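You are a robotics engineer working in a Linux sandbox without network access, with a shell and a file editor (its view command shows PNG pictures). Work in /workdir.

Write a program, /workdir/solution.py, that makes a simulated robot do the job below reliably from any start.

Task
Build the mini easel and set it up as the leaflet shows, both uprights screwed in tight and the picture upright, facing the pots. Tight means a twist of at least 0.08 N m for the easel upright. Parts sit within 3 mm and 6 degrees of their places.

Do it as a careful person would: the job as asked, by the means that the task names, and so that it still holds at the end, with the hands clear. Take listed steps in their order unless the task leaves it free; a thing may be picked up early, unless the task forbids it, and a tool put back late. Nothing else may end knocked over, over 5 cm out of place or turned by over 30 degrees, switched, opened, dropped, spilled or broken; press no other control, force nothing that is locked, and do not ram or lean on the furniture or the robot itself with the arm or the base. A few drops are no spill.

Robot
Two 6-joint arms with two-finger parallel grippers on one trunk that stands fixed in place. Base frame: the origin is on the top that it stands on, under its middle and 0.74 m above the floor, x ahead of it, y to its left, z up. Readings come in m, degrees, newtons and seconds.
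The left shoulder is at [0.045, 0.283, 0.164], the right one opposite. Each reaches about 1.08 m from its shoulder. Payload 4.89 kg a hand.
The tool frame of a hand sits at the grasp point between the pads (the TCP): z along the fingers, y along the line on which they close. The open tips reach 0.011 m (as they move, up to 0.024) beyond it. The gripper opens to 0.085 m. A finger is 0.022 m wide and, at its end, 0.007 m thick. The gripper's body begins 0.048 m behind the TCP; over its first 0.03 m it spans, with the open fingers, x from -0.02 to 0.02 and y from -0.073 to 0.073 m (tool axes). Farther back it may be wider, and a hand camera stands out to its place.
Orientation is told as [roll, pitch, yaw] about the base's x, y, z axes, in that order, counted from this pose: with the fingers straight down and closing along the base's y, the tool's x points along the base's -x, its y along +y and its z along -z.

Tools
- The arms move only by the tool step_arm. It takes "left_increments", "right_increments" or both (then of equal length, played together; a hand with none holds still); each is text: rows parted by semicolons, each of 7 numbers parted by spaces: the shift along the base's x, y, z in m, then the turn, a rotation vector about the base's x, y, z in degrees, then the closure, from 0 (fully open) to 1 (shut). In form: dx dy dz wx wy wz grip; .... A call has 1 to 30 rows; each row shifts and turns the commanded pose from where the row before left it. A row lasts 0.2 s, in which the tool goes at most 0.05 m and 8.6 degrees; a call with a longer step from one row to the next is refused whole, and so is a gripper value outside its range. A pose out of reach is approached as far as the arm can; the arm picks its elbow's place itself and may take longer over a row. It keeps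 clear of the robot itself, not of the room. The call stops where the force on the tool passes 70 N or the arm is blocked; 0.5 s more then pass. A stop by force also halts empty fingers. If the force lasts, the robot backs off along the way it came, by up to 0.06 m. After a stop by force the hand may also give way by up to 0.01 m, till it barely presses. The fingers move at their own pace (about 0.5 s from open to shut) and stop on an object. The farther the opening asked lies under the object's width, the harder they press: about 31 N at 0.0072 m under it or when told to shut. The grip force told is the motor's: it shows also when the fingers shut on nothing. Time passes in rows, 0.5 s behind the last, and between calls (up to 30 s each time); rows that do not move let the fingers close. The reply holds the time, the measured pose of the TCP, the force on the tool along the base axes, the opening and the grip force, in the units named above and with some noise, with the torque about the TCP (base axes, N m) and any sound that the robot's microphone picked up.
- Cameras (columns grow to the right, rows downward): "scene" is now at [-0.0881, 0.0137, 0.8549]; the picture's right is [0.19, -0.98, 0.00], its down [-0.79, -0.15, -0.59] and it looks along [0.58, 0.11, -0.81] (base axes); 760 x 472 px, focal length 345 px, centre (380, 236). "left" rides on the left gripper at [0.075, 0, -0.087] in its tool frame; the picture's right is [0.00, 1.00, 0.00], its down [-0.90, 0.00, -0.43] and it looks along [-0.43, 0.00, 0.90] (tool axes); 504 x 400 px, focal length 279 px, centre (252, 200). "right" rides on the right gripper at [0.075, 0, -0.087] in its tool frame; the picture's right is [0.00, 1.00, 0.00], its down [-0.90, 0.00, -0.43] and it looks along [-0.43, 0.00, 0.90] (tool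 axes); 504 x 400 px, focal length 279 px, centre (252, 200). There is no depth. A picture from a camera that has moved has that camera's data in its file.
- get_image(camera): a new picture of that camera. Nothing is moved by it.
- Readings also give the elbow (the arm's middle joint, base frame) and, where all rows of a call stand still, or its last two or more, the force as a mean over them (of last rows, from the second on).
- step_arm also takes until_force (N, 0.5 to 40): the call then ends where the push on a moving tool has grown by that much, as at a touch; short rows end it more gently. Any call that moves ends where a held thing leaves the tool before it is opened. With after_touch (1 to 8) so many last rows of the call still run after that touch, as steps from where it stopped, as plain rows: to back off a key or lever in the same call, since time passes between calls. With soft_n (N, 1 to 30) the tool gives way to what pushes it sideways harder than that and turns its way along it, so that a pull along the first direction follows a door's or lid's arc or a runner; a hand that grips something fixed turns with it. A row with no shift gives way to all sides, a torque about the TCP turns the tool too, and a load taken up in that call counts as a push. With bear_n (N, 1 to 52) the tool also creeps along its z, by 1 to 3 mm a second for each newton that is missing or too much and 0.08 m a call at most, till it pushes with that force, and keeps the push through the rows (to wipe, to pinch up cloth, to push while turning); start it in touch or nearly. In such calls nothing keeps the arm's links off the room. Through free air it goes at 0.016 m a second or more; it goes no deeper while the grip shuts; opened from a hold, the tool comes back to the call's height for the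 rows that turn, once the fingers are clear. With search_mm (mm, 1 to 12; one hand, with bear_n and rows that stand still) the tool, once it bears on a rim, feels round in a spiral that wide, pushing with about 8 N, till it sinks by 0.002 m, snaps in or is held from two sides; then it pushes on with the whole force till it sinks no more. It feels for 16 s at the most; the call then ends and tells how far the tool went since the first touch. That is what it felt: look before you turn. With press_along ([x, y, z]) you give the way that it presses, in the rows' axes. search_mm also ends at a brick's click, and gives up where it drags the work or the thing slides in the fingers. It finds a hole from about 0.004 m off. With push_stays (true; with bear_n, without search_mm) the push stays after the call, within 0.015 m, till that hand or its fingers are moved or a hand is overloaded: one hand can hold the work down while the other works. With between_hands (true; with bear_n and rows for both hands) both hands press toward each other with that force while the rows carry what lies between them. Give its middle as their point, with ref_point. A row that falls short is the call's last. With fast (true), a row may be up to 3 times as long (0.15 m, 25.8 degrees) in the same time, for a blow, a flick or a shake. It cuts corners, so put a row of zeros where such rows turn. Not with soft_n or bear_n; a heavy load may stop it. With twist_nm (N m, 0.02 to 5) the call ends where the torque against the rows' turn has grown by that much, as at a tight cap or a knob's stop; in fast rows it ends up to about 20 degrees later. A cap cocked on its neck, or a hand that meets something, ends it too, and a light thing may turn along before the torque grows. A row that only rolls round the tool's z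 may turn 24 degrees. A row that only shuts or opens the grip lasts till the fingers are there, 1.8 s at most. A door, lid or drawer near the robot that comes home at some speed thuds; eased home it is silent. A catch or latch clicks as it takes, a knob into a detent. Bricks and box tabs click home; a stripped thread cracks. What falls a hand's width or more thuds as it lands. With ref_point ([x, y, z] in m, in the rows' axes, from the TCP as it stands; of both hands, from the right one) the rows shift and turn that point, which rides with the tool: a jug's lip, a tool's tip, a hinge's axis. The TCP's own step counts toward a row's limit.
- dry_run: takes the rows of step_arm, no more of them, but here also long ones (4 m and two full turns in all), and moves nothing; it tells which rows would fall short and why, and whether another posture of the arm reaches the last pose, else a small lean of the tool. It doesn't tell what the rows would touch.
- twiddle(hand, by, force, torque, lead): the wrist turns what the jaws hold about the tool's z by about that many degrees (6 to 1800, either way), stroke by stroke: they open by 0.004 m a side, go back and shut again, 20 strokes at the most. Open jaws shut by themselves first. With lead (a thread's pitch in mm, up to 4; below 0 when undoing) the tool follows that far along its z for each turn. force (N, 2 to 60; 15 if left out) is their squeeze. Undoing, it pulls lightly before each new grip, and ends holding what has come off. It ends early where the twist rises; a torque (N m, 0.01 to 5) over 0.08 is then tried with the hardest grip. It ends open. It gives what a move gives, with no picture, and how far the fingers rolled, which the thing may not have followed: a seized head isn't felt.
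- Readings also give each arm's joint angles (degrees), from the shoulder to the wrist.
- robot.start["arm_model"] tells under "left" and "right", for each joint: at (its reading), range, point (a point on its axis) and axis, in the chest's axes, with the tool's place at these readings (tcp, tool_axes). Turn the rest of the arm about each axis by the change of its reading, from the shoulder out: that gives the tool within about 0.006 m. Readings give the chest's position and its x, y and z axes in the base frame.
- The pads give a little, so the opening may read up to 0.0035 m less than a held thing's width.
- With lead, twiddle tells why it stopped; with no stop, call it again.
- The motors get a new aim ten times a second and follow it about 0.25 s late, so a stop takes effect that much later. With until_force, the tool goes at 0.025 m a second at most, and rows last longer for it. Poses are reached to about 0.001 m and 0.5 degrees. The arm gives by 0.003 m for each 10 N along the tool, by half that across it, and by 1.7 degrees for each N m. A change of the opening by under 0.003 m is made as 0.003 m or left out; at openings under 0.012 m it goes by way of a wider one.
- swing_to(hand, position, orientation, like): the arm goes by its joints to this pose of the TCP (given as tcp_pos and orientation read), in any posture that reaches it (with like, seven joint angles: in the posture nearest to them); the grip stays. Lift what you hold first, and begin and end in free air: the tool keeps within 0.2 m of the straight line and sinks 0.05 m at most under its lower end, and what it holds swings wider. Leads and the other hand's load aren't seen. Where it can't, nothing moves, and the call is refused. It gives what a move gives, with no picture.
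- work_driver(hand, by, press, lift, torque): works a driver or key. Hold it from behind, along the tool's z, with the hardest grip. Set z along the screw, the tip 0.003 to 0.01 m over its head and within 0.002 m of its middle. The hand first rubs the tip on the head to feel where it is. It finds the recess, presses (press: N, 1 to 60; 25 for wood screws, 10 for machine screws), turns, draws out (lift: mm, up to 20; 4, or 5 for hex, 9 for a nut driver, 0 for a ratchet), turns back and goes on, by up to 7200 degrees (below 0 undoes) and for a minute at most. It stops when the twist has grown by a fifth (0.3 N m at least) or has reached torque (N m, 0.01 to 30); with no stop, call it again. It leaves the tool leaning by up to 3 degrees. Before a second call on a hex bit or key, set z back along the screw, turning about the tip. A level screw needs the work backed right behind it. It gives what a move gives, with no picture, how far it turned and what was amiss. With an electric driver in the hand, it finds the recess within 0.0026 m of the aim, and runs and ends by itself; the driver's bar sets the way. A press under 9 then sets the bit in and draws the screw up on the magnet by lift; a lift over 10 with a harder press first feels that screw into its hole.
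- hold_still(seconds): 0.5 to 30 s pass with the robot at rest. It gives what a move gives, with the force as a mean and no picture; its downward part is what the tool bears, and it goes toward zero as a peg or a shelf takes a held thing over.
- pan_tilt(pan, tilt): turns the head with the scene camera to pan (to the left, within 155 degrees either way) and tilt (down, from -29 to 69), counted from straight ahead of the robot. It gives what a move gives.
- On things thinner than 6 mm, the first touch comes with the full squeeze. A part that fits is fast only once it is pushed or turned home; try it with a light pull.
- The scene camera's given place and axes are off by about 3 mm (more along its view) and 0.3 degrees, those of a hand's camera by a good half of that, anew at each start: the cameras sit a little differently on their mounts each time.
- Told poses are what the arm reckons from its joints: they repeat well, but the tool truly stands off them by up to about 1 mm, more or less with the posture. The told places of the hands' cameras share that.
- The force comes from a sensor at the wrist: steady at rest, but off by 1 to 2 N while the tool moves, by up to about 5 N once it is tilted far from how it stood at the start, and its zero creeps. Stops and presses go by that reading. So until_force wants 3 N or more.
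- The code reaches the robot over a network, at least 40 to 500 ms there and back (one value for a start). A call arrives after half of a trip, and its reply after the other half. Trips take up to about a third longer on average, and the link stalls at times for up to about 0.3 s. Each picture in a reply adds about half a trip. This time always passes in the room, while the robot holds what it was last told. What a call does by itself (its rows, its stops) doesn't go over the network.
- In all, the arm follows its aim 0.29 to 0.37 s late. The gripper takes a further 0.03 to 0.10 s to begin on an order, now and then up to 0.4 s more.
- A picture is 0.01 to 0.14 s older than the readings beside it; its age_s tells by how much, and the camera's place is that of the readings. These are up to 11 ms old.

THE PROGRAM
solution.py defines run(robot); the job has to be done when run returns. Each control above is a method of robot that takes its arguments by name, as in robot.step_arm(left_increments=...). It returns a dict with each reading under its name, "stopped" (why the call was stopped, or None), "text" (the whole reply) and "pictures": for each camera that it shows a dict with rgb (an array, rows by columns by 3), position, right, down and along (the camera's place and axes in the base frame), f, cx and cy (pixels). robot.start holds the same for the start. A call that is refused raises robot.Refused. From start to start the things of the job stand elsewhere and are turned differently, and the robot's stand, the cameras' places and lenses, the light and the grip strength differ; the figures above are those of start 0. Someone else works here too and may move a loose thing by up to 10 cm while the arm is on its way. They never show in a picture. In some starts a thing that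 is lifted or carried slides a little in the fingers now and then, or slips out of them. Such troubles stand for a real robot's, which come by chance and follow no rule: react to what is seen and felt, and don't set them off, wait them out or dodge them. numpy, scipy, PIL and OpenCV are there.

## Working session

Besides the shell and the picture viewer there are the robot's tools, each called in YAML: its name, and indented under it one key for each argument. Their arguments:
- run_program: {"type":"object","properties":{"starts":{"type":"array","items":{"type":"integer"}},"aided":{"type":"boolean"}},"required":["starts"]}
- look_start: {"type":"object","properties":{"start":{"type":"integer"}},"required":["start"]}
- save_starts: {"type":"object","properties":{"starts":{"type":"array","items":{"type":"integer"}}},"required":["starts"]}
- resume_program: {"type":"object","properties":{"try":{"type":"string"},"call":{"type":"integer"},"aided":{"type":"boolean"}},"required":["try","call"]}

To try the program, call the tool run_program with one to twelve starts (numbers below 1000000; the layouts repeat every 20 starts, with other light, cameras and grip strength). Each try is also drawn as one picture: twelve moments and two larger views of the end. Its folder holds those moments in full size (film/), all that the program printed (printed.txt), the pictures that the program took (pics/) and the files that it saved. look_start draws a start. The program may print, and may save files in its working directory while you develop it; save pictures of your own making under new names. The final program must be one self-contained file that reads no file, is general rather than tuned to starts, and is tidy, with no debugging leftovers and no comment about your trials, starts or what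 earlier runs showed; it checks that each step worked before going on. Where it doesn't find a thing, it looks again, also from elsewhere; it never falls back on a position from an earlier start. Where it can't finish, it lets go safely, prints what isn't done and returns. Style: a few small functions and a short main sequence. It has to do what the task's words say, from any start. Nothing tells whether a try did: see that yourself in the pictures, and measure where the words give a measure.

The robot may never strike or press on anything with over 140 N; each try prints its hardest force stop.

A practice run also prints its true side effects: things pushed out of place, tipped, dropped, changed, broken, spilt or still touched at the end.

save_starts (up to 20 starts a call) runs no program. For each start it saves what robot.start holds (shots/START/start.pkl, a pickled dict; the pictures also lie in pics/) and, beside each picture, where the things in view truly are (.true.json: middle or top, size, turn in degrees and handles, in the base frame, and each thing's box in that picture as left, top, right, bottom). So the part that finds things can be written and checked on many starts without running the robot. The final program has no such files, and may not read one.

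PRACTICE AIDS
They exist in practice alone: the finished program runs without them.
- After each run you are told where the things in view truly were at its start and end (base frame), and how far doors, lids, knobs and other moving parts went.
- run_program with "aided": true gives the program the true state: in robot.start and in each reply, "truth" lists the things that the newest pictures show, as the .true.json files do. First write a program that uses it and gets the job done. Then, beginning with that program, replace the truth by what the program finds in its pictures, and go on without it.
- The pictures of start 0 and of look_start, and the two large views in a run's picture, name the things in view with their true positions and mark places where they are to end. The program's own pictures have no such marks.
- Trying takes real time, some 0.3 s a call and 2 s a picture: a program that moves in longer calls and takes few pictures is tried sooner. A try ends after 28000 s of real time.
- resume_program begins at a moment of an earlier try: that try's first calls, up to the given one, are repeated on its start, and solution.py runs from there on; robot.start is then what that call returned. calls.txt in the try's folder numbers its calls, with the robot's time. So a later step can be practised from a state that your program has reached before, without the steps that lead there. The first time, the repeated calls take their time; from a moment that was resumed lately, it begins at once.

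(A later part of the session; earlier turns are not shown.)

```bash
cd /workdir && sed -n 151,320p all_truth.txt
```

```text
  easel base           [0.554, -0.033, 0.013] [0.24, 0.15, 0.026] 66.0 0 [0.0, 0.026] 
  easel upright        [0.515, -0.442, 0.025] [0.016, 0.016, 0.229] 90.0 90 [0.016, 0.034] 
  easel upright        [0.515, -0.394, 0.025] [0.016, 0.016, 0.229] 90.0 90 [0.016, 0.034] 
  mini easel leaflet   [0.189, -0.064, 0.133] [0.42, 0.193, 0.265] 100.0 0 [0.0, 0.265] 
  paint tub            [0.396, 0.388, 0.028] [0.046, 0.046, 0.046] -80.0 17 [-0.001, 0.058] 
  posy study canvas    [0.386, 0.25, 0.074] [0.18, 0.017, 0.13] 94.0 0 [0.009, 0.139] 
  rinsing beaker       [0.469, 0.319, 0.037] [0.044, 0.044, 0.055] -60.0 0 [0.009, 0.064] 
  spacer collar        [0.358, -0.215, 0.017] [0.044, 0.044, 0.024] 179.0 15 [-0.002, 0.036] 
  spacer collar        [0.576, -0.259, 0.021] [0.044, 0.044, 0.024] -75.0 0 [0.009, 0.033] 
  upright rest board   [0.515, -0.34, 0.013] [0.24, 0.28, 0.025] 90.0 0 [0.0, 0.025] 
== start 11 [0.5417, 0.2831, 0.2476] [0.5341, -0.1705, 0.2888] [-0.2, 55.3] [-8.810e-02 -3.000e-04  8.533e-01] 363.5 279.1 279.1 [0.0001, -0.0, 0.164]
  arched crest rail    [0.518, 0.231, 0.037] [0.144, 0.028, 0.032] 179.0 0 [0.021, 0.053] 
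  canvas clamp         [0.647, -0.024, 0.006] [0.144, 0.051, 0.02] 58.0 10 [-0.008, 0.021] 
  canvas ledge         [0.52, -0.331, 0.035] [0.18, 0.054, 0.031] 177.0 0 [0.019, 0.05] 
  canvas rest board    [0.483, 0.234, 0.013] [0.24, 0.28, 0.025] 89.0 0 [0.0, 0.025] 
  easel base           [0.495, -0.059, 0.013] [0.24, 0.15, 0.026] 93.0 0 [0.0, 0.026] 
  easel upright        [0.515, -0.445, 0.025] [0.016, 0.016, 0.229] 87.0 90 [0.016, 0.034] 
  easel upright        [0.517, -0.397, 0.025] [0.016, 0.016, 0.229] 87.0 90 [0.016, 0.034] 
  mini easel leaflet   [0.19, -0.002, 0.133] [0.42, 0.193, 0.265] 88.0 0 [0.0, 0.265] 
  paint tub            [0.364, 0.445, 0.023] [0.046, 0.046, 0.046] 135.0 0 [0.0, 0.047] 
  posy study canvas    [0.375, 0.236, 0.074] [0.18, 0.017, 0.13] 89.0 0 [0.009, 0.139] 
  rinsing beaker       [0.464, 0.315, 0.037] [0.044, 0.044, 0.055] 89.0 0 [0.009, 0.064] 
  spacer collar        [0.463, -0.526, 0.012] [0.044, 0.044, 0.024] -23.0 0 [0.0, 0.024] 
  spacer collar        [0.524, -0.219, 0.02] [0.044, 0.044, 0.024] -88.0 25 [-0.001, 0.041] 
  upright rest board   [0.52, -0.344, 0.013] [0.24, 0.28, 0.025] 87.0 0 [0.0, 0.025] 
== start 12 [0.5544, 0.2354, 0.3046] [0.4997, -0.2537, 0.3295] [-10.5, 54.7] [-0.0888 -0.0132  0.854 ] 283.0 279.1 279.1 [0.0001, 0.0001, 0.164]
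  arched crest rail    [0.531, 0.247, 0.037] [0.144, 0.028, 0.032] -180.0 0 [0.021, 0.053] 
  canvas clamp         [0.532, 0.163, 0.023] [0.144, 0.051, 0.02] 0.0 0 [0.013, 0.033] 
  canvas ledge         [0.515, -0.327, 0.035] [0.18, 0.054, 0.031] 180.0 0 [0.019, 0.05] 
  canvas rest board    [0.496, 0.249, 0.013] [0.24, 0.28, 0.025] 90.0 0 [0.0, 0.025] 
  easel base           [0.454, -0.053, 0.013] [0.24, 0.15, 0.026] 91.0 0 [0.0, 0.026] 
  easel upright        [0.515, -0.442, 0.025] [0.016, 0.016, 0.229] 90.0 90 [0.016, 0.034] 
  easel upright        [0.515, -0.394, 0.025] [0.016, 0.016, 0.229] 90.0 90 [0.016, 0.034] 
  mini easel leaflet   [0.191, -0.064, 0.133] [0.42, 0.193, 0.265] 84.0 0 [0.0, 0.265] 
  paint tub            [0.634, 0.328, 0.032] [0.046, 0.046, 0.046] 42.0 0 [0.009, 0.056] 
  posy study canvas    [0.388, 0.248, 0.074] [0.18, 0.017, 0.13] 90.0 0 [0.009, 0.139] 
  rinsing beaker       [0.5, 0.334, 0.037] [0.044, 0.044, 0.055] -75.0 0 [0.009, 0.064] 
  spacer collar        [0.485, -0.504, 0.012] [0.044, 0.044, 0.024] 156.0 0 [0.0, 0.024] 
  spacer collar        [0.636, -0.237, 0.021] [0.044, 0.044, 0.024] -92.0 0 [0.009, 0.033] 
  upright rest board   [0.515, -0.34, 0.013] [0.24, 0.28, 0.025] 90.0 0 [0.0, 0.025] 
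== start 13 [0.57, 0.3033, 0.3317] [0.6387, -0.2222, 0.2907] [2.5, 51.8] [-0.0848  0.0034  0.8578] 311.7 279.1 279.1 [-0.0001, -0.0, 0.1639]
  arched crest rail    [0.526, 0.32, 0.037] [0.144, 0.028, 0.032] -176.0 0 [0.021, 0.053] 
  canvas clamp         [0.516, 0.505, 0.009] [0.144, 0.051, 0.02] -77.0 7 [-0.008, 0.027] 
  canvas ledge         [0.523, -0.283, 0.035] [0.18, 0.054, 0.031] -169.0 0 [0.019, 0.05] 
  canvas rest board    [0.491, 0.321, 0.013] [0.24, 0.28, 0.025] 94.0 0 [0.0, 0.025] 
  easel base           [0.452, 0.034, 0.013] [0.24, 0.15, 0.026] -99.0 0 [0.0, 0.026] 
  easel upright        [0.537, -0.348, 0.025] [0.016, 0.016, 0.229] 101.0 90 [0.016, 0.034] 
  easel upright        [0.546, -0.395, 0.025] [0.016, 0.016, 0.229] 101.0 90 [0.016, 0.034] 
  paint tub            [0.592, 0.096, 0.023] [0.046, 0.046, 0.046] -120.0 0 [0.0, 0.047] 
  posy study canvas    [0.383, 0.313, 0.074] [0.18, 0.017, 0.13] 94.0 0 [0.009, 0.139] 
  rinsing beaker       [0.447, 0.385, 0.037] [0.044, 0.044, 0.055] -89.0 0 [0.009, 0.064] 
  spacer collar        [0.386, -0.208, 0.021] [0.044, 0.044, 0.024] 76.0 0 [0.009, 0.033] 
  spacer collar        [0.621, 0.019, 0.012] [0.044, 0.044, 0.024] 158.0 0 [0.0, 0.024] 
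  upright rest board   [0.526, -0.296, 0.013] [0.24, 0.28, 0.025] 101.0 0 [0.0, 0.025] 
== start 14 [0.5153, 0.2222, 0.2808] [0.5347, -0.1715, 0.3455] [-3.6, 55.4] [-0.0884 -0.0045  0.8531] 349.8 279.1 279.1 [0.0001, 0.0001, 0.164]
  arched crest rail    [0.531, 0.224, 0.037] [0.144, 0.028, 0.032] -175.0 0 [0.021, 0.053] 
  canvas clamp         [0.599, -0.001, 0.006] [0.144, 0.051, 0.02] 71.0 10 [-0.008, 0.021] 
  canvas ledge         [0.515, -0.327, 0.035] [0.18, 0.054, 0.031] -180.0 0 [0.019, 0.05] 
  canvas rest board    [0.496, 0.223, 0.013] [0.24, 0.28, 0.025] 95.0 0 [0.0, 0.025] 
  easel base           [0.453, -0.049, 0.013] [0.24, 0.15, 0.026] -87.0 0 [0.0, 0.026] 
  easel upright        [0.516, -0.441, 0.025] [0.016, 0.016, 0.229] 90.0 90 [0.016, 0.034] 
  easel upright        [0.516, -0.393, 0.025] [0.016, 0.016, 0.229] 90.0 90 [0.016, 0.034] 
  mini easel leaflet   [0.199, -0.043, 0.133] [0.42, 0.193, 0.265] 88.0 0 [0.0, 0.265] 
  paint tub            [0.653, 0.404, 0.023] [0.046, 0.046, 0.046] 4.0 0 [0.0, 0.047] 
  posy study canvas    [0.389, 0.213, 0.074] [0.18, 0.017, 0.13] 95.0 0 [0.009, 0.139] 
  rinsing beaker       [0.469, 0.301, 0.037] [0.044, 0.044, 0.055] 95.0 0 [0.009, 0.064] 
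  spacer collar        [0.53, -0.511, 0.012] [0.044, 0.044, 0.024] -86.0 0 [0.0, 0.024] 
  spacer collar        [0.64, -0.141, 0.012] [0.044, 0.044, 0.024] 104.0 0 [0.0, 0.024] 
  upright rest board   [0.515, -0.34, 0.013] [0.24, 0.28, 0.025] 90.0 0 [0.0, 0.025] 
== start 15 [0.38, 0.2846, 0.3335] [0.6538, -0.2824, 0.2723] [0.0, 56.6] [-0.0896  0.      0.8516] 348.0 279.1 279.1 [-0.0, -0.0, 0.1639]
  arched crest rail    [0.496, 0.334, 0.037] [0.144, 0.028, 0.032] -179.0 0 [0.021, 0.053] 
  canvas clamp         [0.497, 0.251, 0.023] [0.144, 0.051, 0.02] 1.0 0 [0.013, 0.033] 
  canvas ledge         [0.456, -0.227, 0.035] [0.18, 0.054, 0.031] 174.0 0 [0.019, 0.05] 
  canvas rest board    [0.461, 0.337, 0.013] [0.24, 0.28, 0.025] 91.0 0 [0.0, 0.025] 
  easel base           [0.454, 0.06, 0.013] [0.24, 0.15, 0.026] -86.0 0 [0.0, 0.026] 
  easel upright        [0.445, -0.341, 0.025] [0.016, 0.016, 0.229] 84.0 90 [0.016, 0.034] 
  easel upright        [0.449, -0.293, 0.025] [0.016, 0.016, 0.229] 84.0 90 [0.016, 0.034] 
  mini easel leaflet   [0.17, 0.077, 0.133] [0.42, 0.193, 0.265] 92.0 0 [0.0, 0.265] 
  paint tub            [0.573, 0.521, 0.023] [0.046, 0.046, 0.046] -164.0 0 [0.0, 0.047] 
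  posy study canvas    [0.353, 0.335, 0.074] [0.18, 0.017, 0.13] 91.0 0 [0.009, 0.139] 
  rinsing beaker       [0.407, 0.411, 0.037] [0.044, 0.044, 0.055] 100.0 0 [0.009, 0.064] 
  spacer collar        [0.378, -0.146, 0.021] [0.044, 0.044, 0.024] -172.0 0 [0.009, 0.033] 
  spacer collar        [0.592, 0.035, 0.012] [0.044, 0.044, 0.024] 118.0 0 [0.0, 0.024] 
  upright rest board   [0.454, -0.24, 0.013] [0.24, 0.28, 0.025] 84.0 0 [0.0, 0.025] 
== start 16 [0.4784, 0.293, 0.2737] [0.5597, -0.0418, 0.255] [11.0, 55.6] [-0.0898  0.0136  0.8529] 353.5 279.1 279.1 [-0.0002, -0.0001, 0.1638]
  arched crest rail    [0.52, 0.336, 0.037] [0.144, 0.028, 0.032] -175.0 0 [0.021, 0.053] 
  canvas clamp         [0.653, 0.178, 0.01] [0.144, 0.051, 0.02] 98.0 7 [-0.008, 0.027] 
  canvas ledge         [0.488, -0.227, 0.035] [0.18, 0.054, 0.031] -177.0 0 [0.019, 0.05] 
  canvas rest board    [0.484, 0.336, 0.013] [0.24, 0.28, 0.025] 95.0 0 [0.0, 0.025] 
  easel base           [0.492, 0.041, 0.013] [0.24, 0.15, 0.026] 89.0 0 [0.0, 0.026] 
  easel upright        [0.492, -0.293, 0.025] [0.016, 0.016, 0.229] 93.0 90 [0.016, 0.034] 
  easel upright        [0.495, -0.341, 0.025] [0.016, 0.016, 0.229] 93.0 90 [0.016, 0.034] 
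  mini easel leaflet   [0.191, 0.096, 0.133] [0.42, 0.193, 0.265] 85.0 0 [0.0, 0.265] 
  paint tub            [0.591, 0.514, 0.022] [0.046, 0.046, 0.046] -178.0 89 [-0.005, 0.049] 
  posy study canvas    [0.377, 0.326, 0.074] [0.18, 0.017, 0.13] 95.0 0 [0.009, 0.139] 
  rinsing beaker       [0.513, 0.429, 0.037] [0.044, 0.044, 0.055] -152.0 0 [0.009, 0.064] 
  spacer collar        [0.397, -0.127, 0.021] [0.044, 0.044, 0.024] -133.0 0 [0.009, 0.033] 
  spacer collar        [0.633, -0.036, 0.012] [0.044, 0.044, 0.024] -95.0 0 [0.0, 0.024] 
  upright rest board   [0.489, -0.24, 0.013] [0.24, 0.28, 0.025] 93.0 0 [0.0, 0.025] 
== start 17 [0.5446, 0.2596, 0.2823] [0.6165, -0.2524, 0.3448] [-0.3, 53.5] [-8.630e-02 -4.000e-04  8.556e-01] 302.4 279.1 279.1 [-0.0, 0.0, 0.1639]
  arched crest rail    [0.531, 0.277, 0.037] [0.144, 0.028, 0.032] 174.0 0 [0.021, 0.053] 
  canvas clamp         [0.644, 0.16, 0.011] [0.144, 0.051, 0.02] -110.0 21 [-0.007, 0.029] 
  canvas ledge         [0.515, -0.277, 0.035] [0.18, 0.054, 0.031] 180.0 0 [0.019, 0.05] 
  canvas rest board    [0.497, 0.283, 0.013] [0.24, 0.28, 0.025] 84.0 0 [0.0, 0.025] 
  easel base           [0.488, 0.014, 0.013] [0.24, 0.15, 0.026] 89.0 0 [0.0, 0.026] 
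  easel upright        [0.515, -0.392, 0.025] [0.016, 0.016, 0.229] 90.0 90 [0.016, 0.034] 
  easel upright        [0.515, -0.344, 0.025] [0.016, 0.016, 0.229] 90.0 90 [0.016, 0.034] 
  paint tub            [0.589, 0.417, 0.027] [0.046, 0.046, 0.046] -159.0 14 [-0.002, 0.057] 
  posy study canvas    [0.389, 0.294, 0.074] [0.18, 0.017, 0.13] 84.0 0 [0.009, 0.139] 
  rinsing beaker       [0.51, 0.358, 0.037] [0.044, 0.044, 0.055] 8.0 0 [0.009, 0.064] 
  spacer collar        [0.502, -0.471, 0.012] [0.044, 0.044, 0.024] 105.0 0 [0.0, 0.024] 
  spacer collar        [0.634, -0.098, 0.012] [0.044, 0.044, 0.024] -63.0 0 [0.0, 0.024] 
  upright rest board   [0.515, -0.29, 0.013] [0.24, 0.28, 0.025] 90.0 0 [0.0, 0.025] 
== start 18 [0.6259, 0.2996, 0.3054] [0.5241, -0.2, 0.3129] [-7.8, 55.0] [-0.0886 -0.0098  0.8536] 310.8 279.1 279.1 [-0.0001, 0.0001, 0.1639]
  arched crest rail    [0.563, 0.192, 0.037] [0.144, 0.028, 0.032] -179.0 0 [0.021, 0.053] 
  canvas clamp         [0.644, 0.08, 0.016] [0.144, 0.051, 0.02] -163.0 15 [-0.007, 0.04] 
  canvas ledge         [0.493, -0.376, 0.035] [0.18, 0.054, 0.031] -179.0 0 [0.019, 0.05] 
  canvas rest board    [0.528, 0.194, 0.013] [0.24, 0.28, 0.025] 91.0 0 [0.0, 0.025] 
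  easel base           [0.475, -0.111, 0.013] [0.24, 0.15, 0.026] 33.0 0 [0.0, 0.026] 
  easel upright        [0.495, -0.491, 0.025] [0.016, 0.016, 0.229] 91.0 90 [0.016, 0.034] 
  easel upright        [0.495, -0.443, 0.025] [0.016, 0.016, 0.229] 91.0 90 [0.016, 0.034] 
  mini easel leaflet   [0.215, -0.094, 0.133] [0.42, 0.193, 0.265] 92.0 0 [0.0, 0.265] 
  paint tub            [0.456, 0.409, 0.023] [0.046, 0.046, 0.046] 20.0 0 [0.0, 0.047] 
  posy study canvas    [0.42, 0.193, 0.074] [0.18, 0.017, 0.13] 91.0 0 [0.009, 0.139] 
  rinsing beaker       [0.477, 0.262, 0.037] [0.044, 0.044, 0.055] 74.0 0 [0.009, 0.064] 
  spacer collar        [0.364, -0.288, 0.021] [0.044, 0.044, 0.024] 43.0 0 [0.009, 0.033] 
  spacer collar        [0.676, -0.157, 0.012] [0.044, 0.044, 0.024] -144.0 0 [0.0, 0.024] 
  upright rest board   [0.493, -0.389, 0.013] [0.24, 0.28, 0.025] 91.0 0 [0.0, 0.025] 
== start 19 [0.4651, 0.3145, 0.3001] [0.5518, -0.1017, 0.311] [6.9, 54.7] [-0.0881  0.0086  0.854 ] 314.1 279.1 279.1 [0.0001, -0.0002, 0.1639]
  arched crest rail    [0.533, 0.342, 0.037] [0.144, 0.028, 0.032] -180.0 0 [0.021, 0.053] 
  canvas clamp         [0.534, 0.259, 0.023] [0.144, 0.051, 0.02] 0.0 0 [0.013, 0.033] 
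  canvas ledge         [0.53, -0.232, 0.035] [0.18, 0.054, 0.031] 177.0 0 [0.019, 0.05] 
  canvas rest board    [0.498, 0.345, 0.013] [0.24, 0.28, 0.025] 90.0 0 [0.0, 0.025] 
  easel base           [0.503, 0.079, 0.013] [0.24, 0.15, 0.026] 92.0 0 [0.0, 0.026] 
  easel upright        [0.524, -0.346, 0.025] [0.016, 0.016, 0.229] 87.0 90 [0.016, 0.034] 
  easel upright        [0.527, -0.299, 0.025] [0.016, 0.016, 0.229] 87.0 90 [0.016, 0.034] 
  mini easel leaflet   [0.213, 0.053, 0.133] [0.42, 0.193, 0.265] 91.0 0 [0.0, 0.265] 
  paint tub            [0.638, 0.137, 0.023] [0.046, 0.046, 0.046] 38.0 0 [0.0, 0.047] 
  posy study canvas    [0.39, 0.344, 0.074] [0.18, 0.017, 0.13] 90.0 0 [0.009, 0.139] 
  rinsing beaker       [0.478, 0.425, 0.037] [0.044, 0.044, 0.055] 90.0 0 [0.009, 0.064] 
  spacer collar        [0.377, -0.027, 0.012] [0.044, 0.044, 0.024] 59.0 0 [0.0, 0.024] 
  spacer collar        [0.657, -0.058, 0.012] [0.044, 0.044, 0.024] -138.0 0 [0.0, 0.024] 
  upright rest board   [0.529, -0.245, 0.013] [0.24, 0.28, 0.025] 87.0 0 [0.0, 0.025] 
```

```bash
cd /workdir && mkdir -p view && python3 -c "
import pickle,cv2,numpy as np
for g in range(4):
    ims=[]
    for s in range(g*5,g*5+5):
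        pass
ims=[]
for s in range(20):
    st=pickle.load(open(f'shots/{s}/start.pkl','rb'))
    p=st['pictures']['scene']
    im=p['rgb'][:,:,::-1]
    def pr(P):
        d=np.array(P)-p['position']; return (p['cx']+p['f']*d@p['right']/(d@p['along']), p['cy']+p['f']*d@p['down']/(d@p['along']))
    c=pr([0.48,0,0]); w=int(p['f']*0.62); h=int(p['f']*0.27)
    cr=im[int(c[1])-h:int(c[1])+h,int(c[0])-w:int(c[0])+w]
    cr=cv2.resize(cr,(900,392),interpolation=cv2.INTER_CUBIC)
    cv2.putText(cr,str(s),(5,25),0,1,(0,255,255),2)
    ims.append(cr)
for g in range(0,20,6):
    L=ims[g:g+6]
    while len(L)<6: L.append(np.zeros_like(ims[0]))
    cv2.imwrite(f'view/scenes{g}.png',np.vstack([np.hstack(L[i:i+2]) for i in (0,2,4)]))
"
```

```text
(no output)
```

View /workdir/view/scenes0.png

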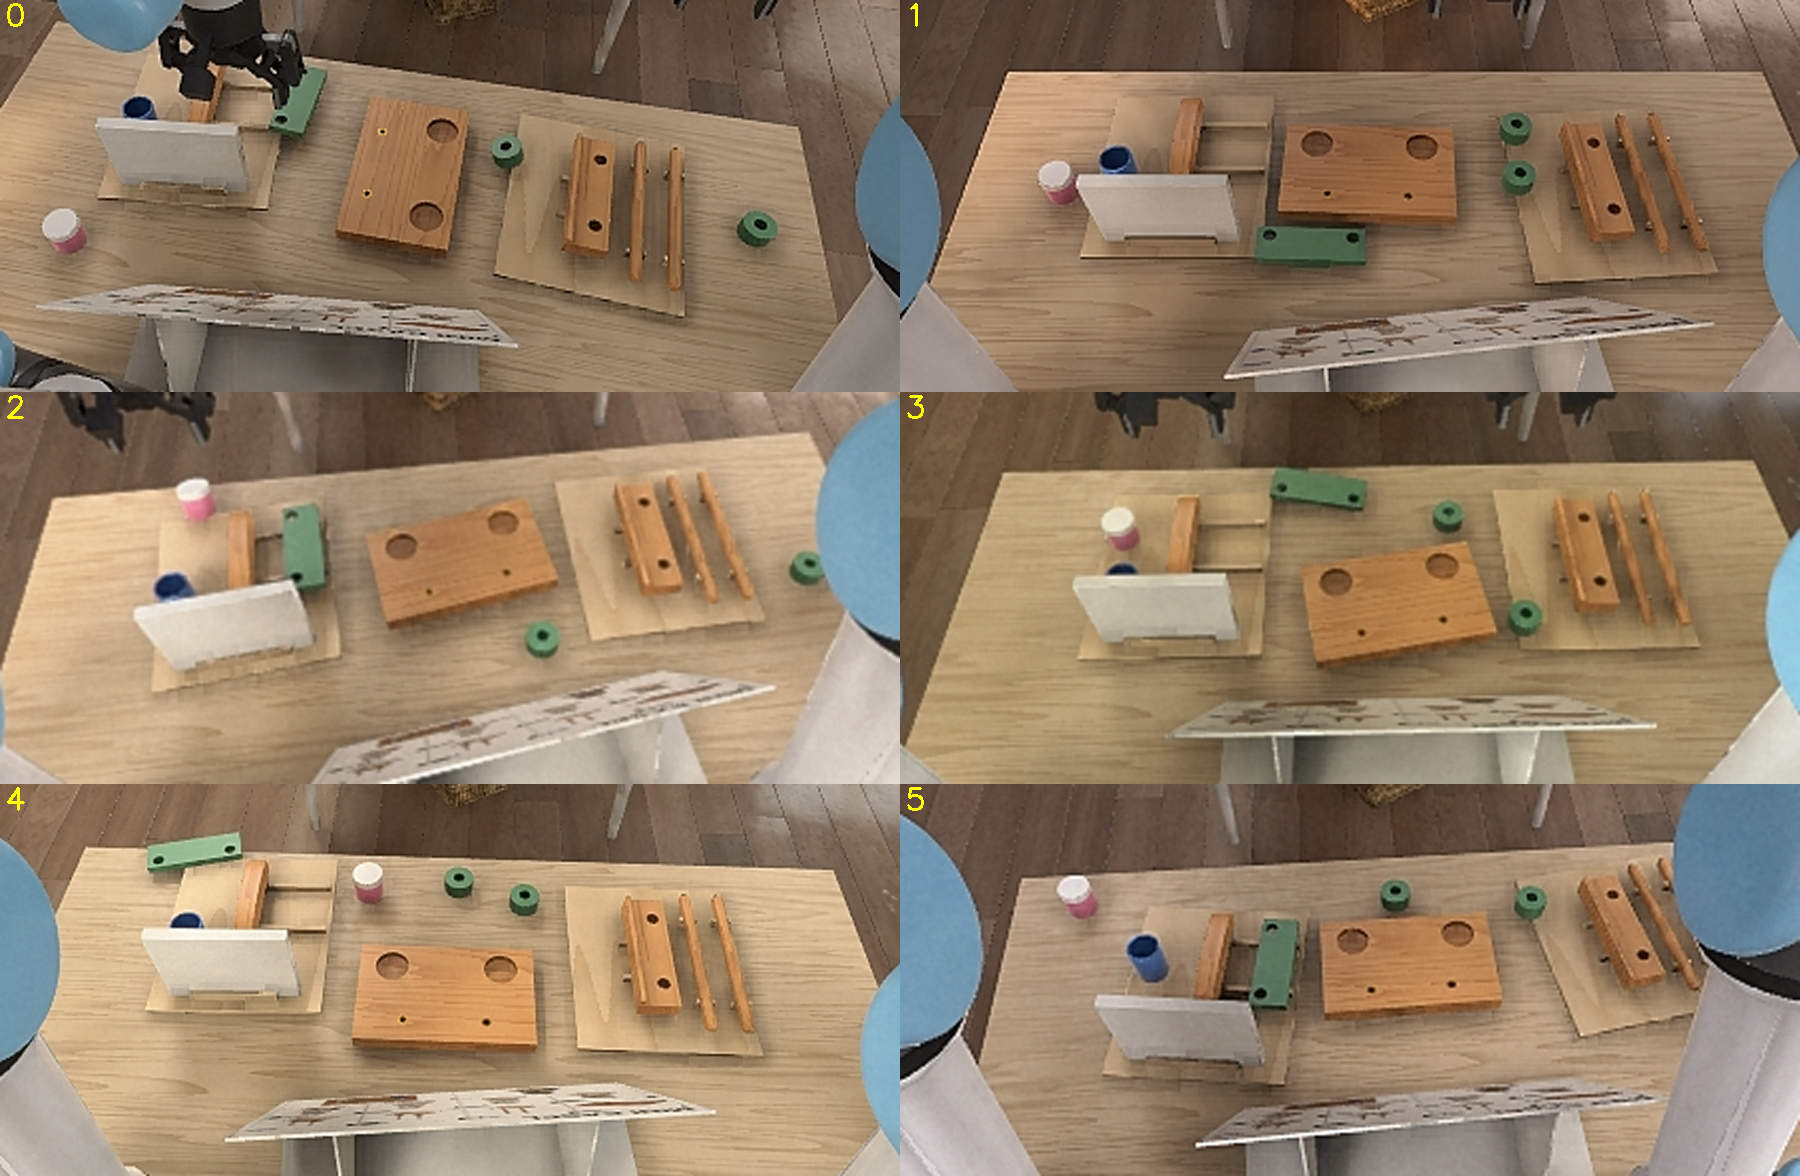

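View /workdir/view/scenes6.png

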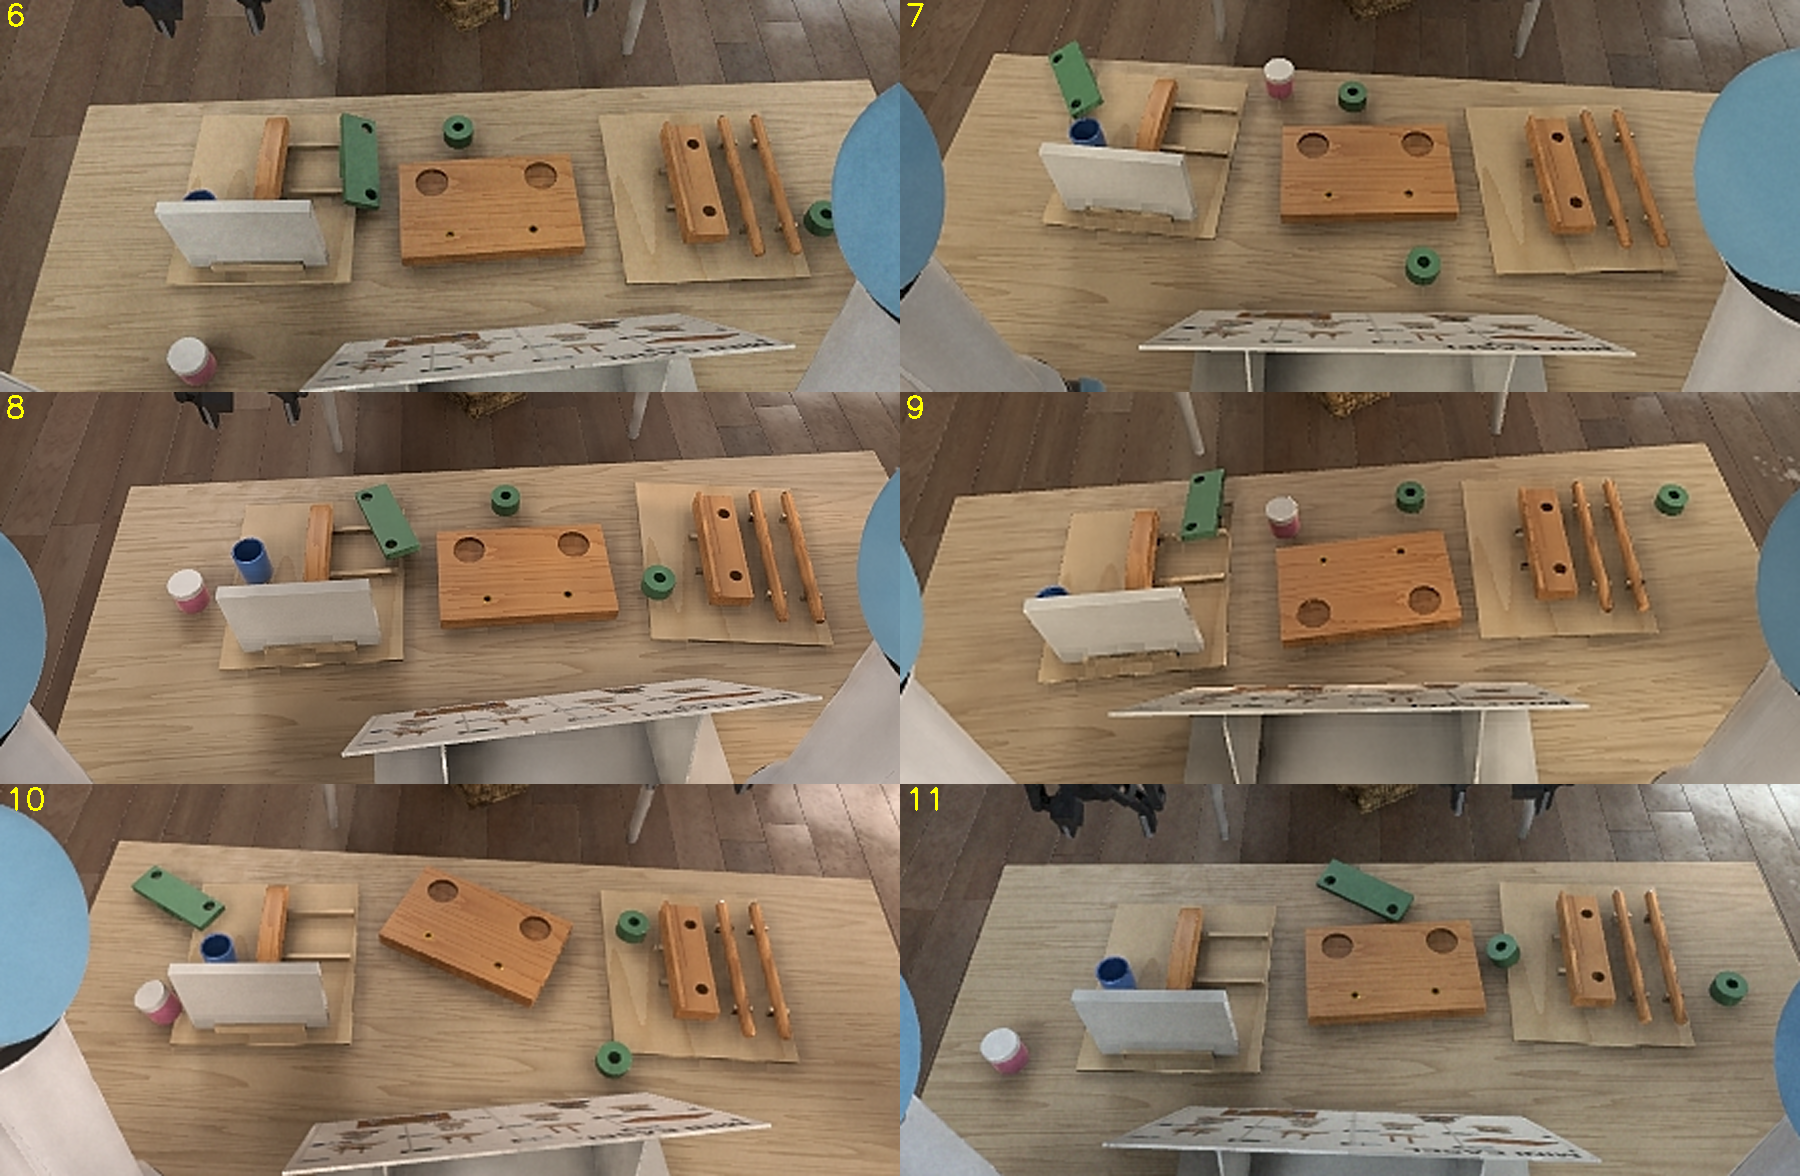

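View /workdir/view/scenes12.png

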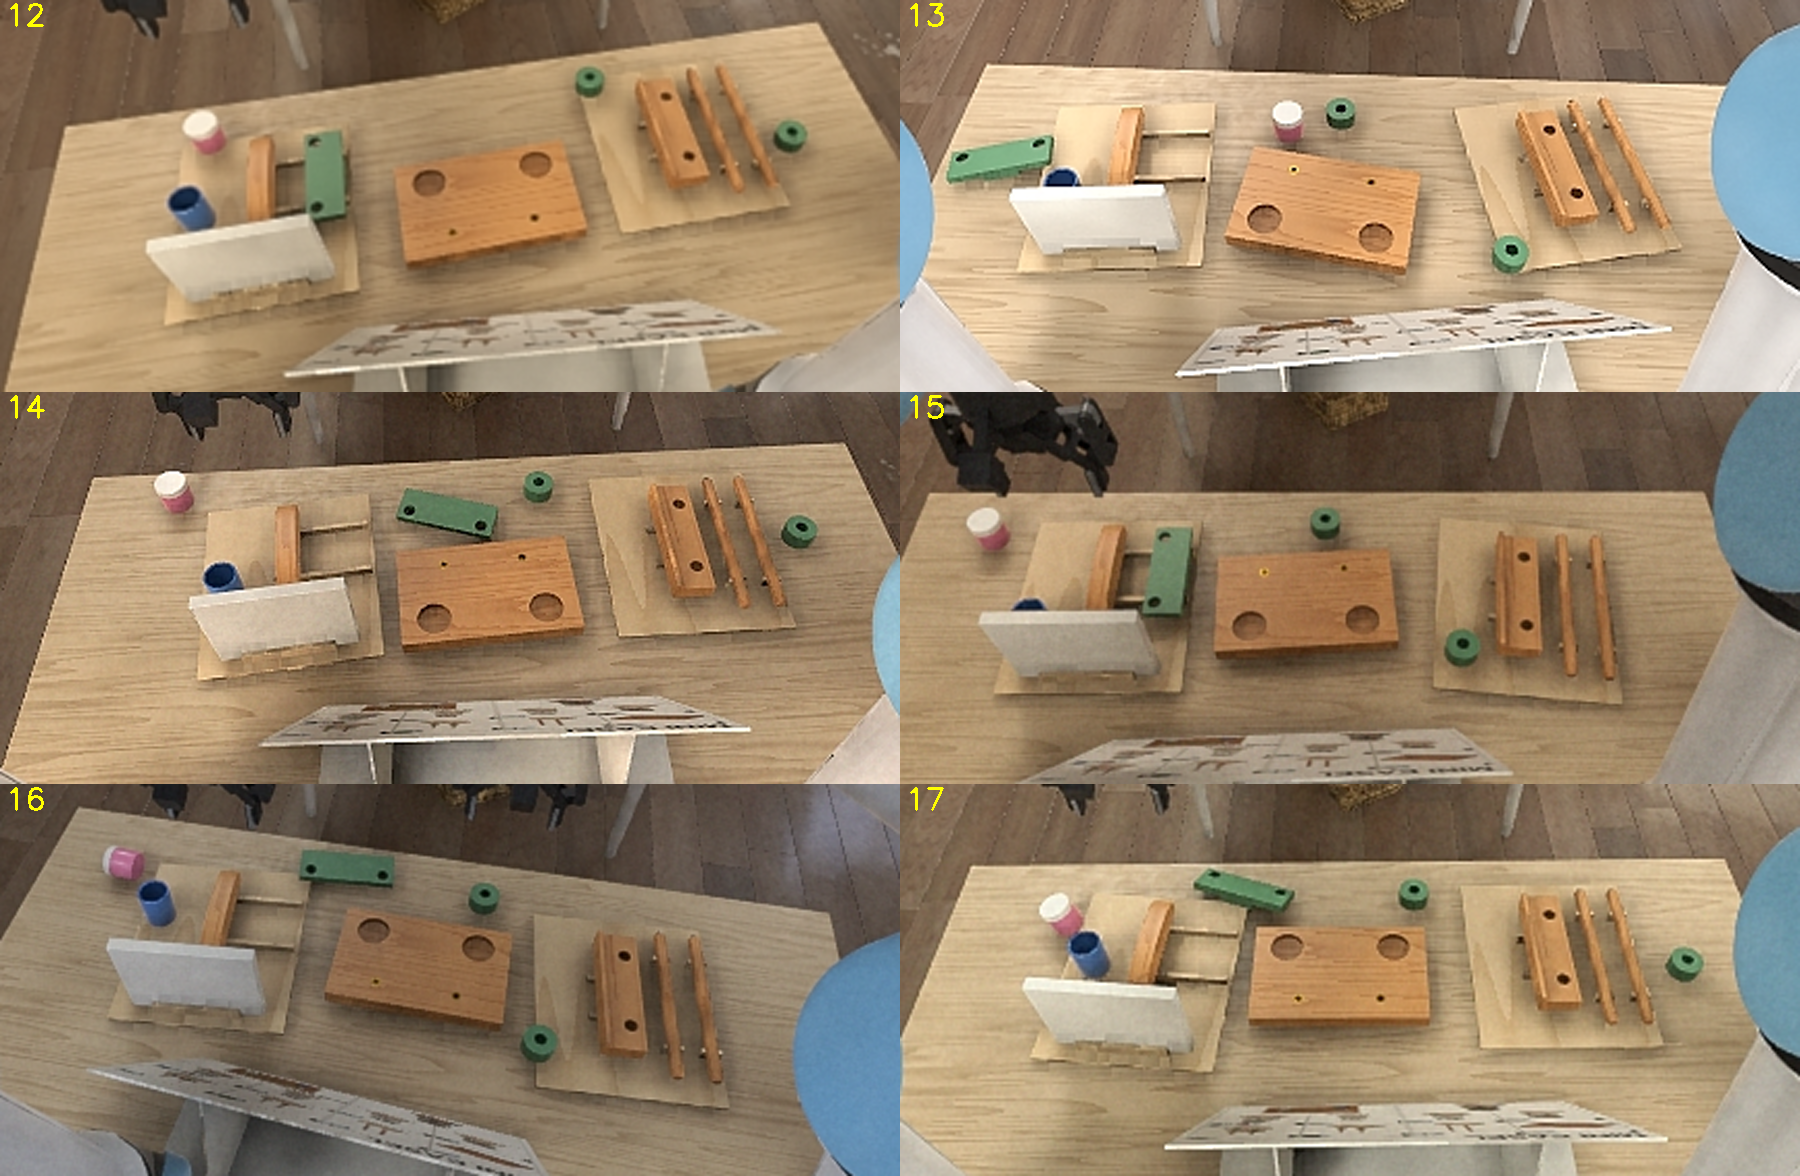

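View /workdir/view/scenes18.png

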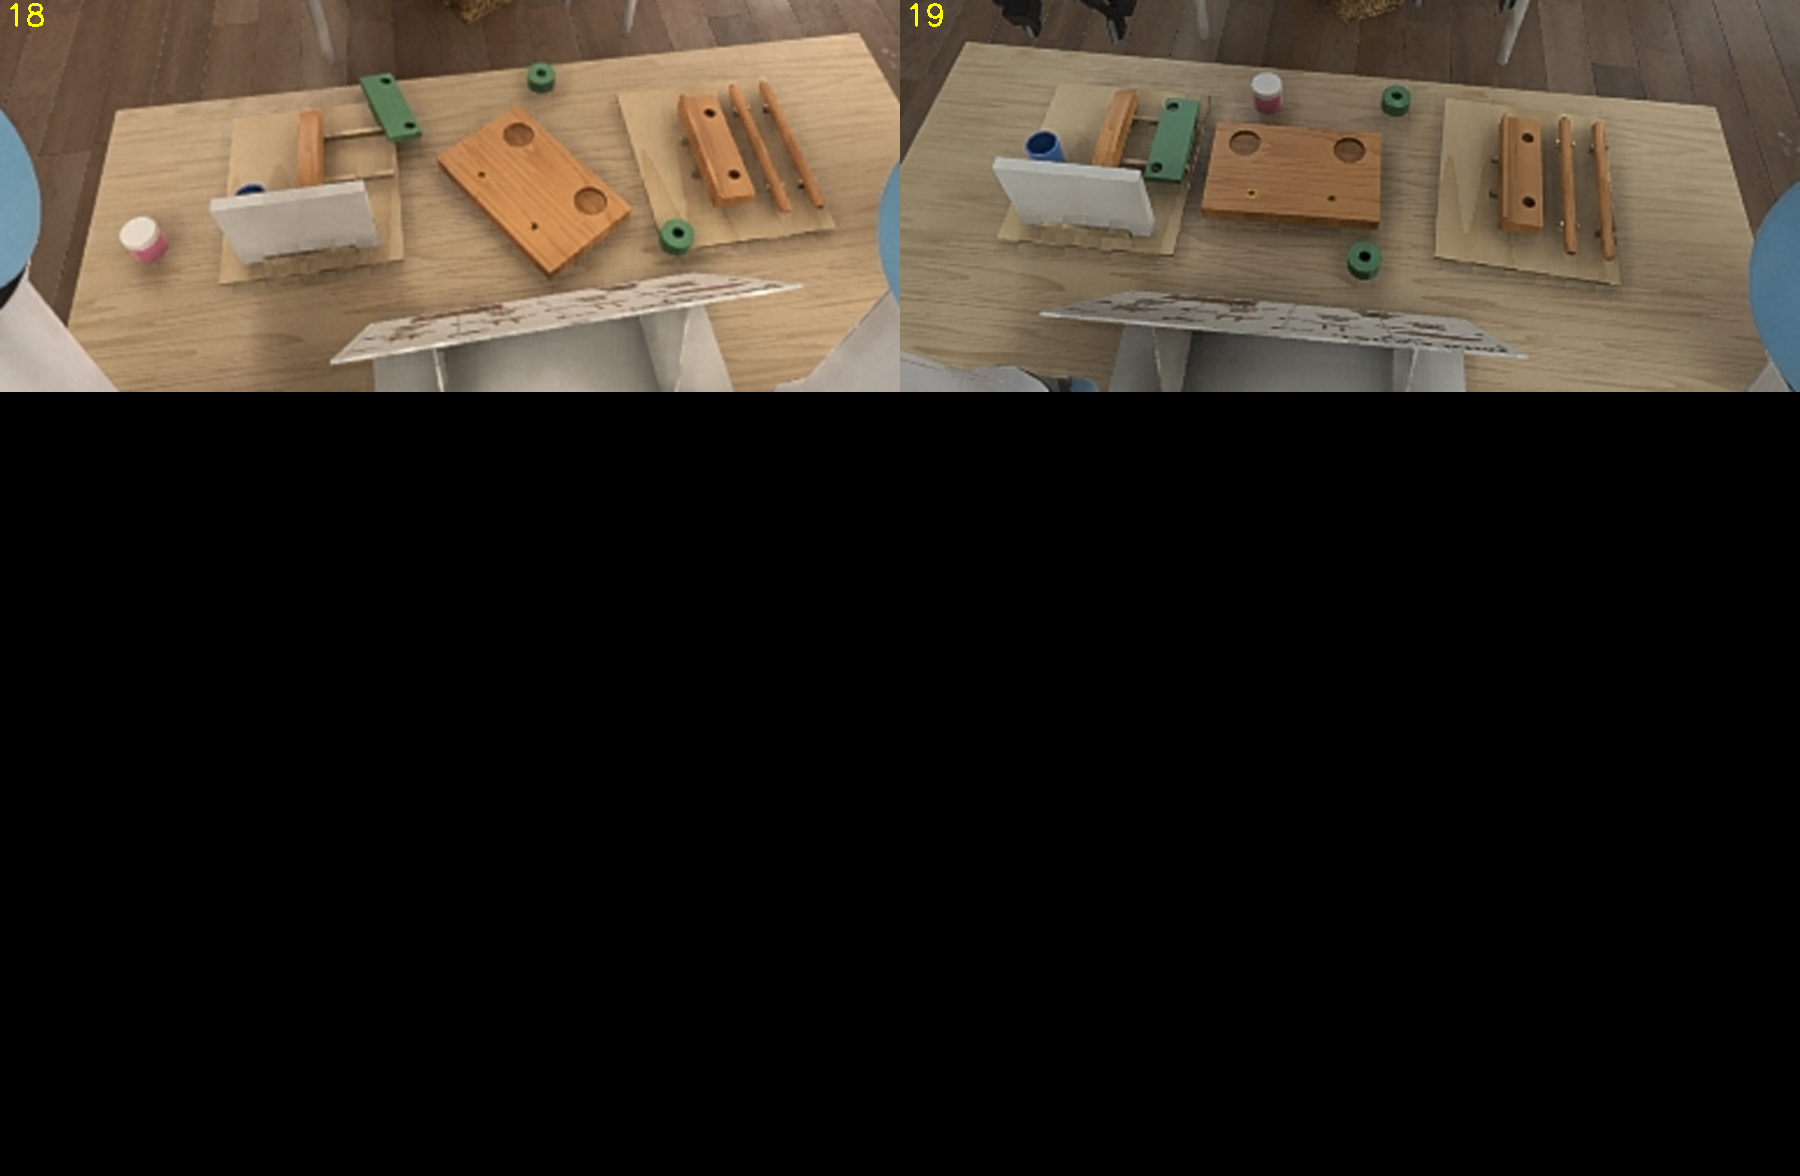

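```bash
cd /workdir && cat > base0.py <<'EOF'
import numpy as np, cv2, json, pickle
from scipy.spatial.transform import Rotation as Rot
DOWN = np.diag([-1.0, 1.0, -1.0])
def rot(axis, deg):
    a = np.array({'x':[1,0,0],'y':[0,1,0],'z':[0,0,1]}[axis] if isinstance(axis,str) else axis, float)
    return Rot.from_rotvec(a/np.linalg.norm(a)*np.radians(deg)).as_matrix()
class Arm:
    def __init__(s, robot, side):
        s.r, s.side, s.grip = robot, side, 0.0
        s.take(robot.start)
    def take(s, rep):
        s.rep = rep
        s.p = np.array(rep[s.side+'_tcp_pos'])
        s.R = Rot.from_euler('xyz', rep[s.side+'_orientation'], degrees=True).as_matrix() @ DOWN
        s.f = np.array(rep[s.side+'_wrist_force']); s.open = rep[s.side+'_opening']
        return rep
    def rows(s, rows, **kw):
        txt = '; '.join(' '.join('%.5f' % v for v in r) for r in rows)
        return s.take(s.r.step_arm(**{s.side+'_increments': txt}, **kw))
    def go(s, p=None, R=None, step=0.045, dstep=8.0, **kw):
        p = s.p if p is None else np.array(p, float); R = s.R if R is None else R
        d = p - s.p; w = Rot.from_matrix(R @ s.R.T).as_rotvec(degrees=True)
        n = max(1, int(np.ceil(max(np.linalg.norm(d)/step, np.linalg.norm(w)/dstep))))
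        row = list(d/n)+list(w/n)+[s.grip]
        while n > 0:
            rep = s.rows([row]*min(n,30), **kw); n -= 30
            if rep['stopped']: print('stopped', rep['stopped']); break
        return rep
    def setgrip(s, g):
        s.grip = g
        return s.rows([[0,0,0,0,0,0,g]])
EOF
cat base0.py > solution.py; cat >> solution.py <<'EOF'
def run(robot):
    L = Arm(robot,'left'); Rr = Arm(robot,'right')
    rep = Rr.go([0.55,-0.35,0.35])
    print(rep['text']); print(rep.keys(), list(rep['pictures']))
    rep = Rr.go([0.55,-0.08,0.28], rot('y',80)@DOWN)
    print(rep['text'])
    rep = robot.get_image(camera='right')
    print(rep['text']); print(rep.keys())
    for p in ([0.47,-0.08,0.22],[0.40,-0.18,0.22],[0.40,-0.08,0.22],[0.40,0.0,0.22]):
        Rr.go(p); robot.get_image(camera='right')
    for p in ([0.38,-0.0,0.14],[0.38,-0.09,0.14],[0.38,-0.18,0.14]):
        Rr.go(p); robot.get_image(camera='right')
EOF
```

```text
(no output)
```

look_start:
  start: 1

```text
time: 0.0
left_tcp_pos: [0.5749, 0.2578, 0.3156]
left_orientation: [0.0, 0.0, 0.0]
left_wrist_force: [0.0, 0.0, 0.0]
left_moment: [0.0, 0.0, 0.0]
left_opening: 0.0852
left_gripper_force: 0.1
left_joint angles: [3.1, 4.3, 0.0, 90.1, 94.4, 90.0, 3.1]
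left_elbow: [0.0919, 0.4109, 0.5881]
right_tcp_pos: [0.5433, -0.1408, 0.2877]
right_orientation: [0.0, 0.0, -0.1]
right_wrist_force: [0.0, 0.0, 0.0]
right_moment: [0.0, 0.0, 0.0]
right_opening: 0.0852
right_gripper_force: 0.2
right_joint angles: [16.1, 7.2, 0.0, 91.0, 98.3, 90.0, 16.2]
right_elbow: [0.109, -0.398, 0.5859]
chest position: [0.0002, 0.0001, 0.164]
chest axes: [[1.0, -0.0004, 0.0], [0.0004, 1.0, 0.0], [0.0, 0.0, 1.0]]
head pan, tilt: [0.0, 54.8]
pictures: runs/002_start1/pics/000_scene.png, runs/002_start1/pics/000_right.png, runs/002_start1/pics/000_left.png
```

run_program:
  starts: [1]

```text
start 1: the program ran to its end; ended at 14 s after 17 calls; force stops 0; side effects: none; picture: runs/003_start1/film.png
truly, at the start (base frame, m): easel base middle [0.507, -0.022, 0.013], turned 88.0 degrees; spacer collar middle [0.58, -0.237, 0.021], turned 103.0 degrees; spacer collar middle [0.494, -0.23, 0.021], turned -144.0 degrees; canvas ledge middle [0.484, -0.332, 0.035], turned -177.0 degrees; posy study canvas middle [0.407, 0.24, 0.074], turned 90.0 degrees; canvas clamp middle [0.389, 0.055, 0.009], turned -90.0 degrees; arched crest rail middle [0.55, 0.237, 0.037], turned 180.0 degrees; rinsing beaker middle [0.495, 0.32, 0.037], turned 90.0 degrees; paint tub middle [0.483, 0.405, 0.023], turned -168.0 degrees; easel upright middle [0.491, -0.446, 0.025], turned 93.0 degrees; easel upright middle [0.488, -0.398, 0.025], turned 93.0 degrees; canvas rest board middle [0.515, 0.24, 0.013], turned 90.0 degrees; upright rest board middle [0.485, -0.345, 0.013], turned 93.0 degrees; mini easel leaflet middle [0.201, -0.096, 0.133], turned 97.0 degrees
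truly, at the end (base frame, m): easel base middle [0.507, -0.022, 0.013], turned 88.0 degrees; spacer collar middle [0.494, -0.23, 0.021], turned -144.0 degrees; canvas ledge middle [0.484, -0.332, 0.035], turned -177.0 degrees; posy study canvas middle [0.407, 0.24, 0.074], turned 90.0 degrees; canvas clamp middle [0.389, 0.055, 0.009], turned -90.0 degrees; arched crest rail middle [0.55, 0.237, 0.037], turned 180.0 degrees; rinsing beaker middle [0.495, 0.32, 0.037], turned 90.0 degrees; paint tub middle [0.483, 0.405, 0.023], turned -168.0 degrees; easel upright middle [0.488, -0.398, 0.025], turned 93.0 degrees; mini easel leaflet middle [0.216, -0.091, 0.133], turned 98.0 degrees; upright rest board middle [0.485, -0.345, 0.013], turned 93.0 degrees; canvas rest board middle [0.515, 0.24, 0.013], turned 90.0 degrees
time: 1.7
left_tcp_pos: [0.5749, 0.258, 0.3156]
left_orientation: [0.0, 0.0, 0.0]
left_wrist_force: [0.0, 0.2, -0.1]
left_moment: [-0.04, 0.0, 0.0]
left_opening: 0.0852
left_gripper_force: 0.1
left_joint angles: [3.1, 4.3, 0.0, 90.1, 94.4, 90.0, 3.1]
left_elbow: [0.0919, 0.4109, 0.5881]
right_tcp_pos: [0.549, -0.3504, 0.3505]
right_orientation: [0.3, -0.1, -0.1]
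right_wrist_force: [0.0, 1.1, 0.2]
right_moment: [-0.17, 0.02, -0.01]
right_opening: 0.0852
right_gripper_force: 0.1
right_joint angles: [-7.8, -2.3, 0.0, 91.7, 89.5, 89.7, -7.7]
right_elbow: [0.044, -0.411, 0.589]
right joints allow a turn about the tool's z of: [180.0, -160.0]
chest position: [0.0002, 0.0001, 0.164]
chest axes: [[1.0, -0.0001, 0.0], [0.0001, 1.0, 0.0], [0.0, 0.0, 1.0]]
head pan, tilt: [0.0, 54.8]
dict_keys(['stopped', 'text', 'time', 'left_tcp_pos', 'left_orientation', 'left_wrist_force', 'left_moment', 'left_opening', 'left_gripper_force', 'left_joint angles', 'left_elbow', 'right_tcp_pos', 'right_orientation', 'right_wrist_force', 'right_moment', 'right_opening', 'right_gripper_force', 'right_joint angles', 'right_elbow', "right joints allow a turn about the tool's z of", 'chest position', 'chest axes', 'head pan, tilt', 'pictures']) []
stopped stopped in row 11 (right hand): the arm was blocked (upper arm on something outside); the commanded pose is now the measured one
time: 4.3
left_tcp_pos: [0.5747, 0.2583, 0.3159]
left_orientation: [-0.1, 0.0, 0.0]
left_wrist_force: [-0.4, -0.6, -0.5]
left_moment: [0.08, -0.05, 0.0]
left_opening: 0.0852
left_gripper_force: 0.1
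left_joint angles: [3.1, 4.3, 0.0, 90.1, 94.4, 90.0, 3.1]
left_elbow: [0.091, 0.4109, 0.5881]
right_tcp_pos: [0.5491, -0.1424, 0.3005]
right_orientation: [-0.5, 60.4, 0.0]
right_wrist_force: [-0.4, -1.6, 0.0]
right_moment: [0.11, -0.08, -0.12]
right_opening: 0.0852
right_gripper_force: 0.1
right_joint angles: [11.5, 45.2, 0.0, 38.5, 23.8, 80.4, 5.7]
right_elbow: [0.354, -0.3529, 0.463]
right joints allow a turn about the tool's z of: [170.0, -180.0]
the right upper arm leant on something, up to 70 N
chest position: [0.0002, 0.0002, 0.164]
chest axes: [[1.0, 0.0001, 0.0004], [-0.0001, 1.0, -0.0003], [-0.0004, 0.0003, 1.0]]
head pan, tilt: [0.0, 54.8]
hardest press of base, trunk or arm so far: 67 N
stops so far: 1
stopped in row 11 (right hand): the arm was blocked (upper arm on something outside); the commanded pose is now the measured one
taken
dict_keys(['stopped', 'text', 'taken', 'pictures'])
```

```bash
cd /workdir && ls -R runs/003_start1 && cat runs/003_start1/calls.txt | cut -c1-200 && cat runs/003_start1/pics/*right.true.json | head -c 600
```

```text
runs/003_start1:
calls.txt
film
film.png
pics
printed.txt
solution.py

runs/003_start1/film:
00_0s.png
01_0s.png
02_6s.png
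03_6s.png
04_6s.png
05_6s.png
06_11s.png
07_11s.png
08_11s.png
09_11s.png
10_14s.png
11_14s.png

runs/003_start1/pics:
000_left.json
000_left.png
000_right.json
000_right.png
000_scene.json
000_scene.png
003_right.json
003_right.png
006_right.json
006_right.png
008_right.json
008_right.png
010_right.json
010_right.png
012_right.json
012_right.png
015_right.json
015_right.png
017_right.json
017_right.png
019_right.json
019_right.png
1 1.7 s step_arm
2 4.3 s step_arm
3 4.4 s get_image
4 5.8 s step_arm
5 5.8 s get_image
6 7.2 s step_arm
7 7.3 s get_image
8 8.6 s step_arm
9 8.7 s get_image
10 9.9 s step_arm
11 9.9 s get_image
12 11.1 s step_arm
13 11.2 s get_image
14 12.3 s step_arm
15 12.4 s get_image
16 13.8 s step_arm
17 13.9 s get_imagecat: 'runs/003_start1/pics/*right.true.json': No such file or directory
```

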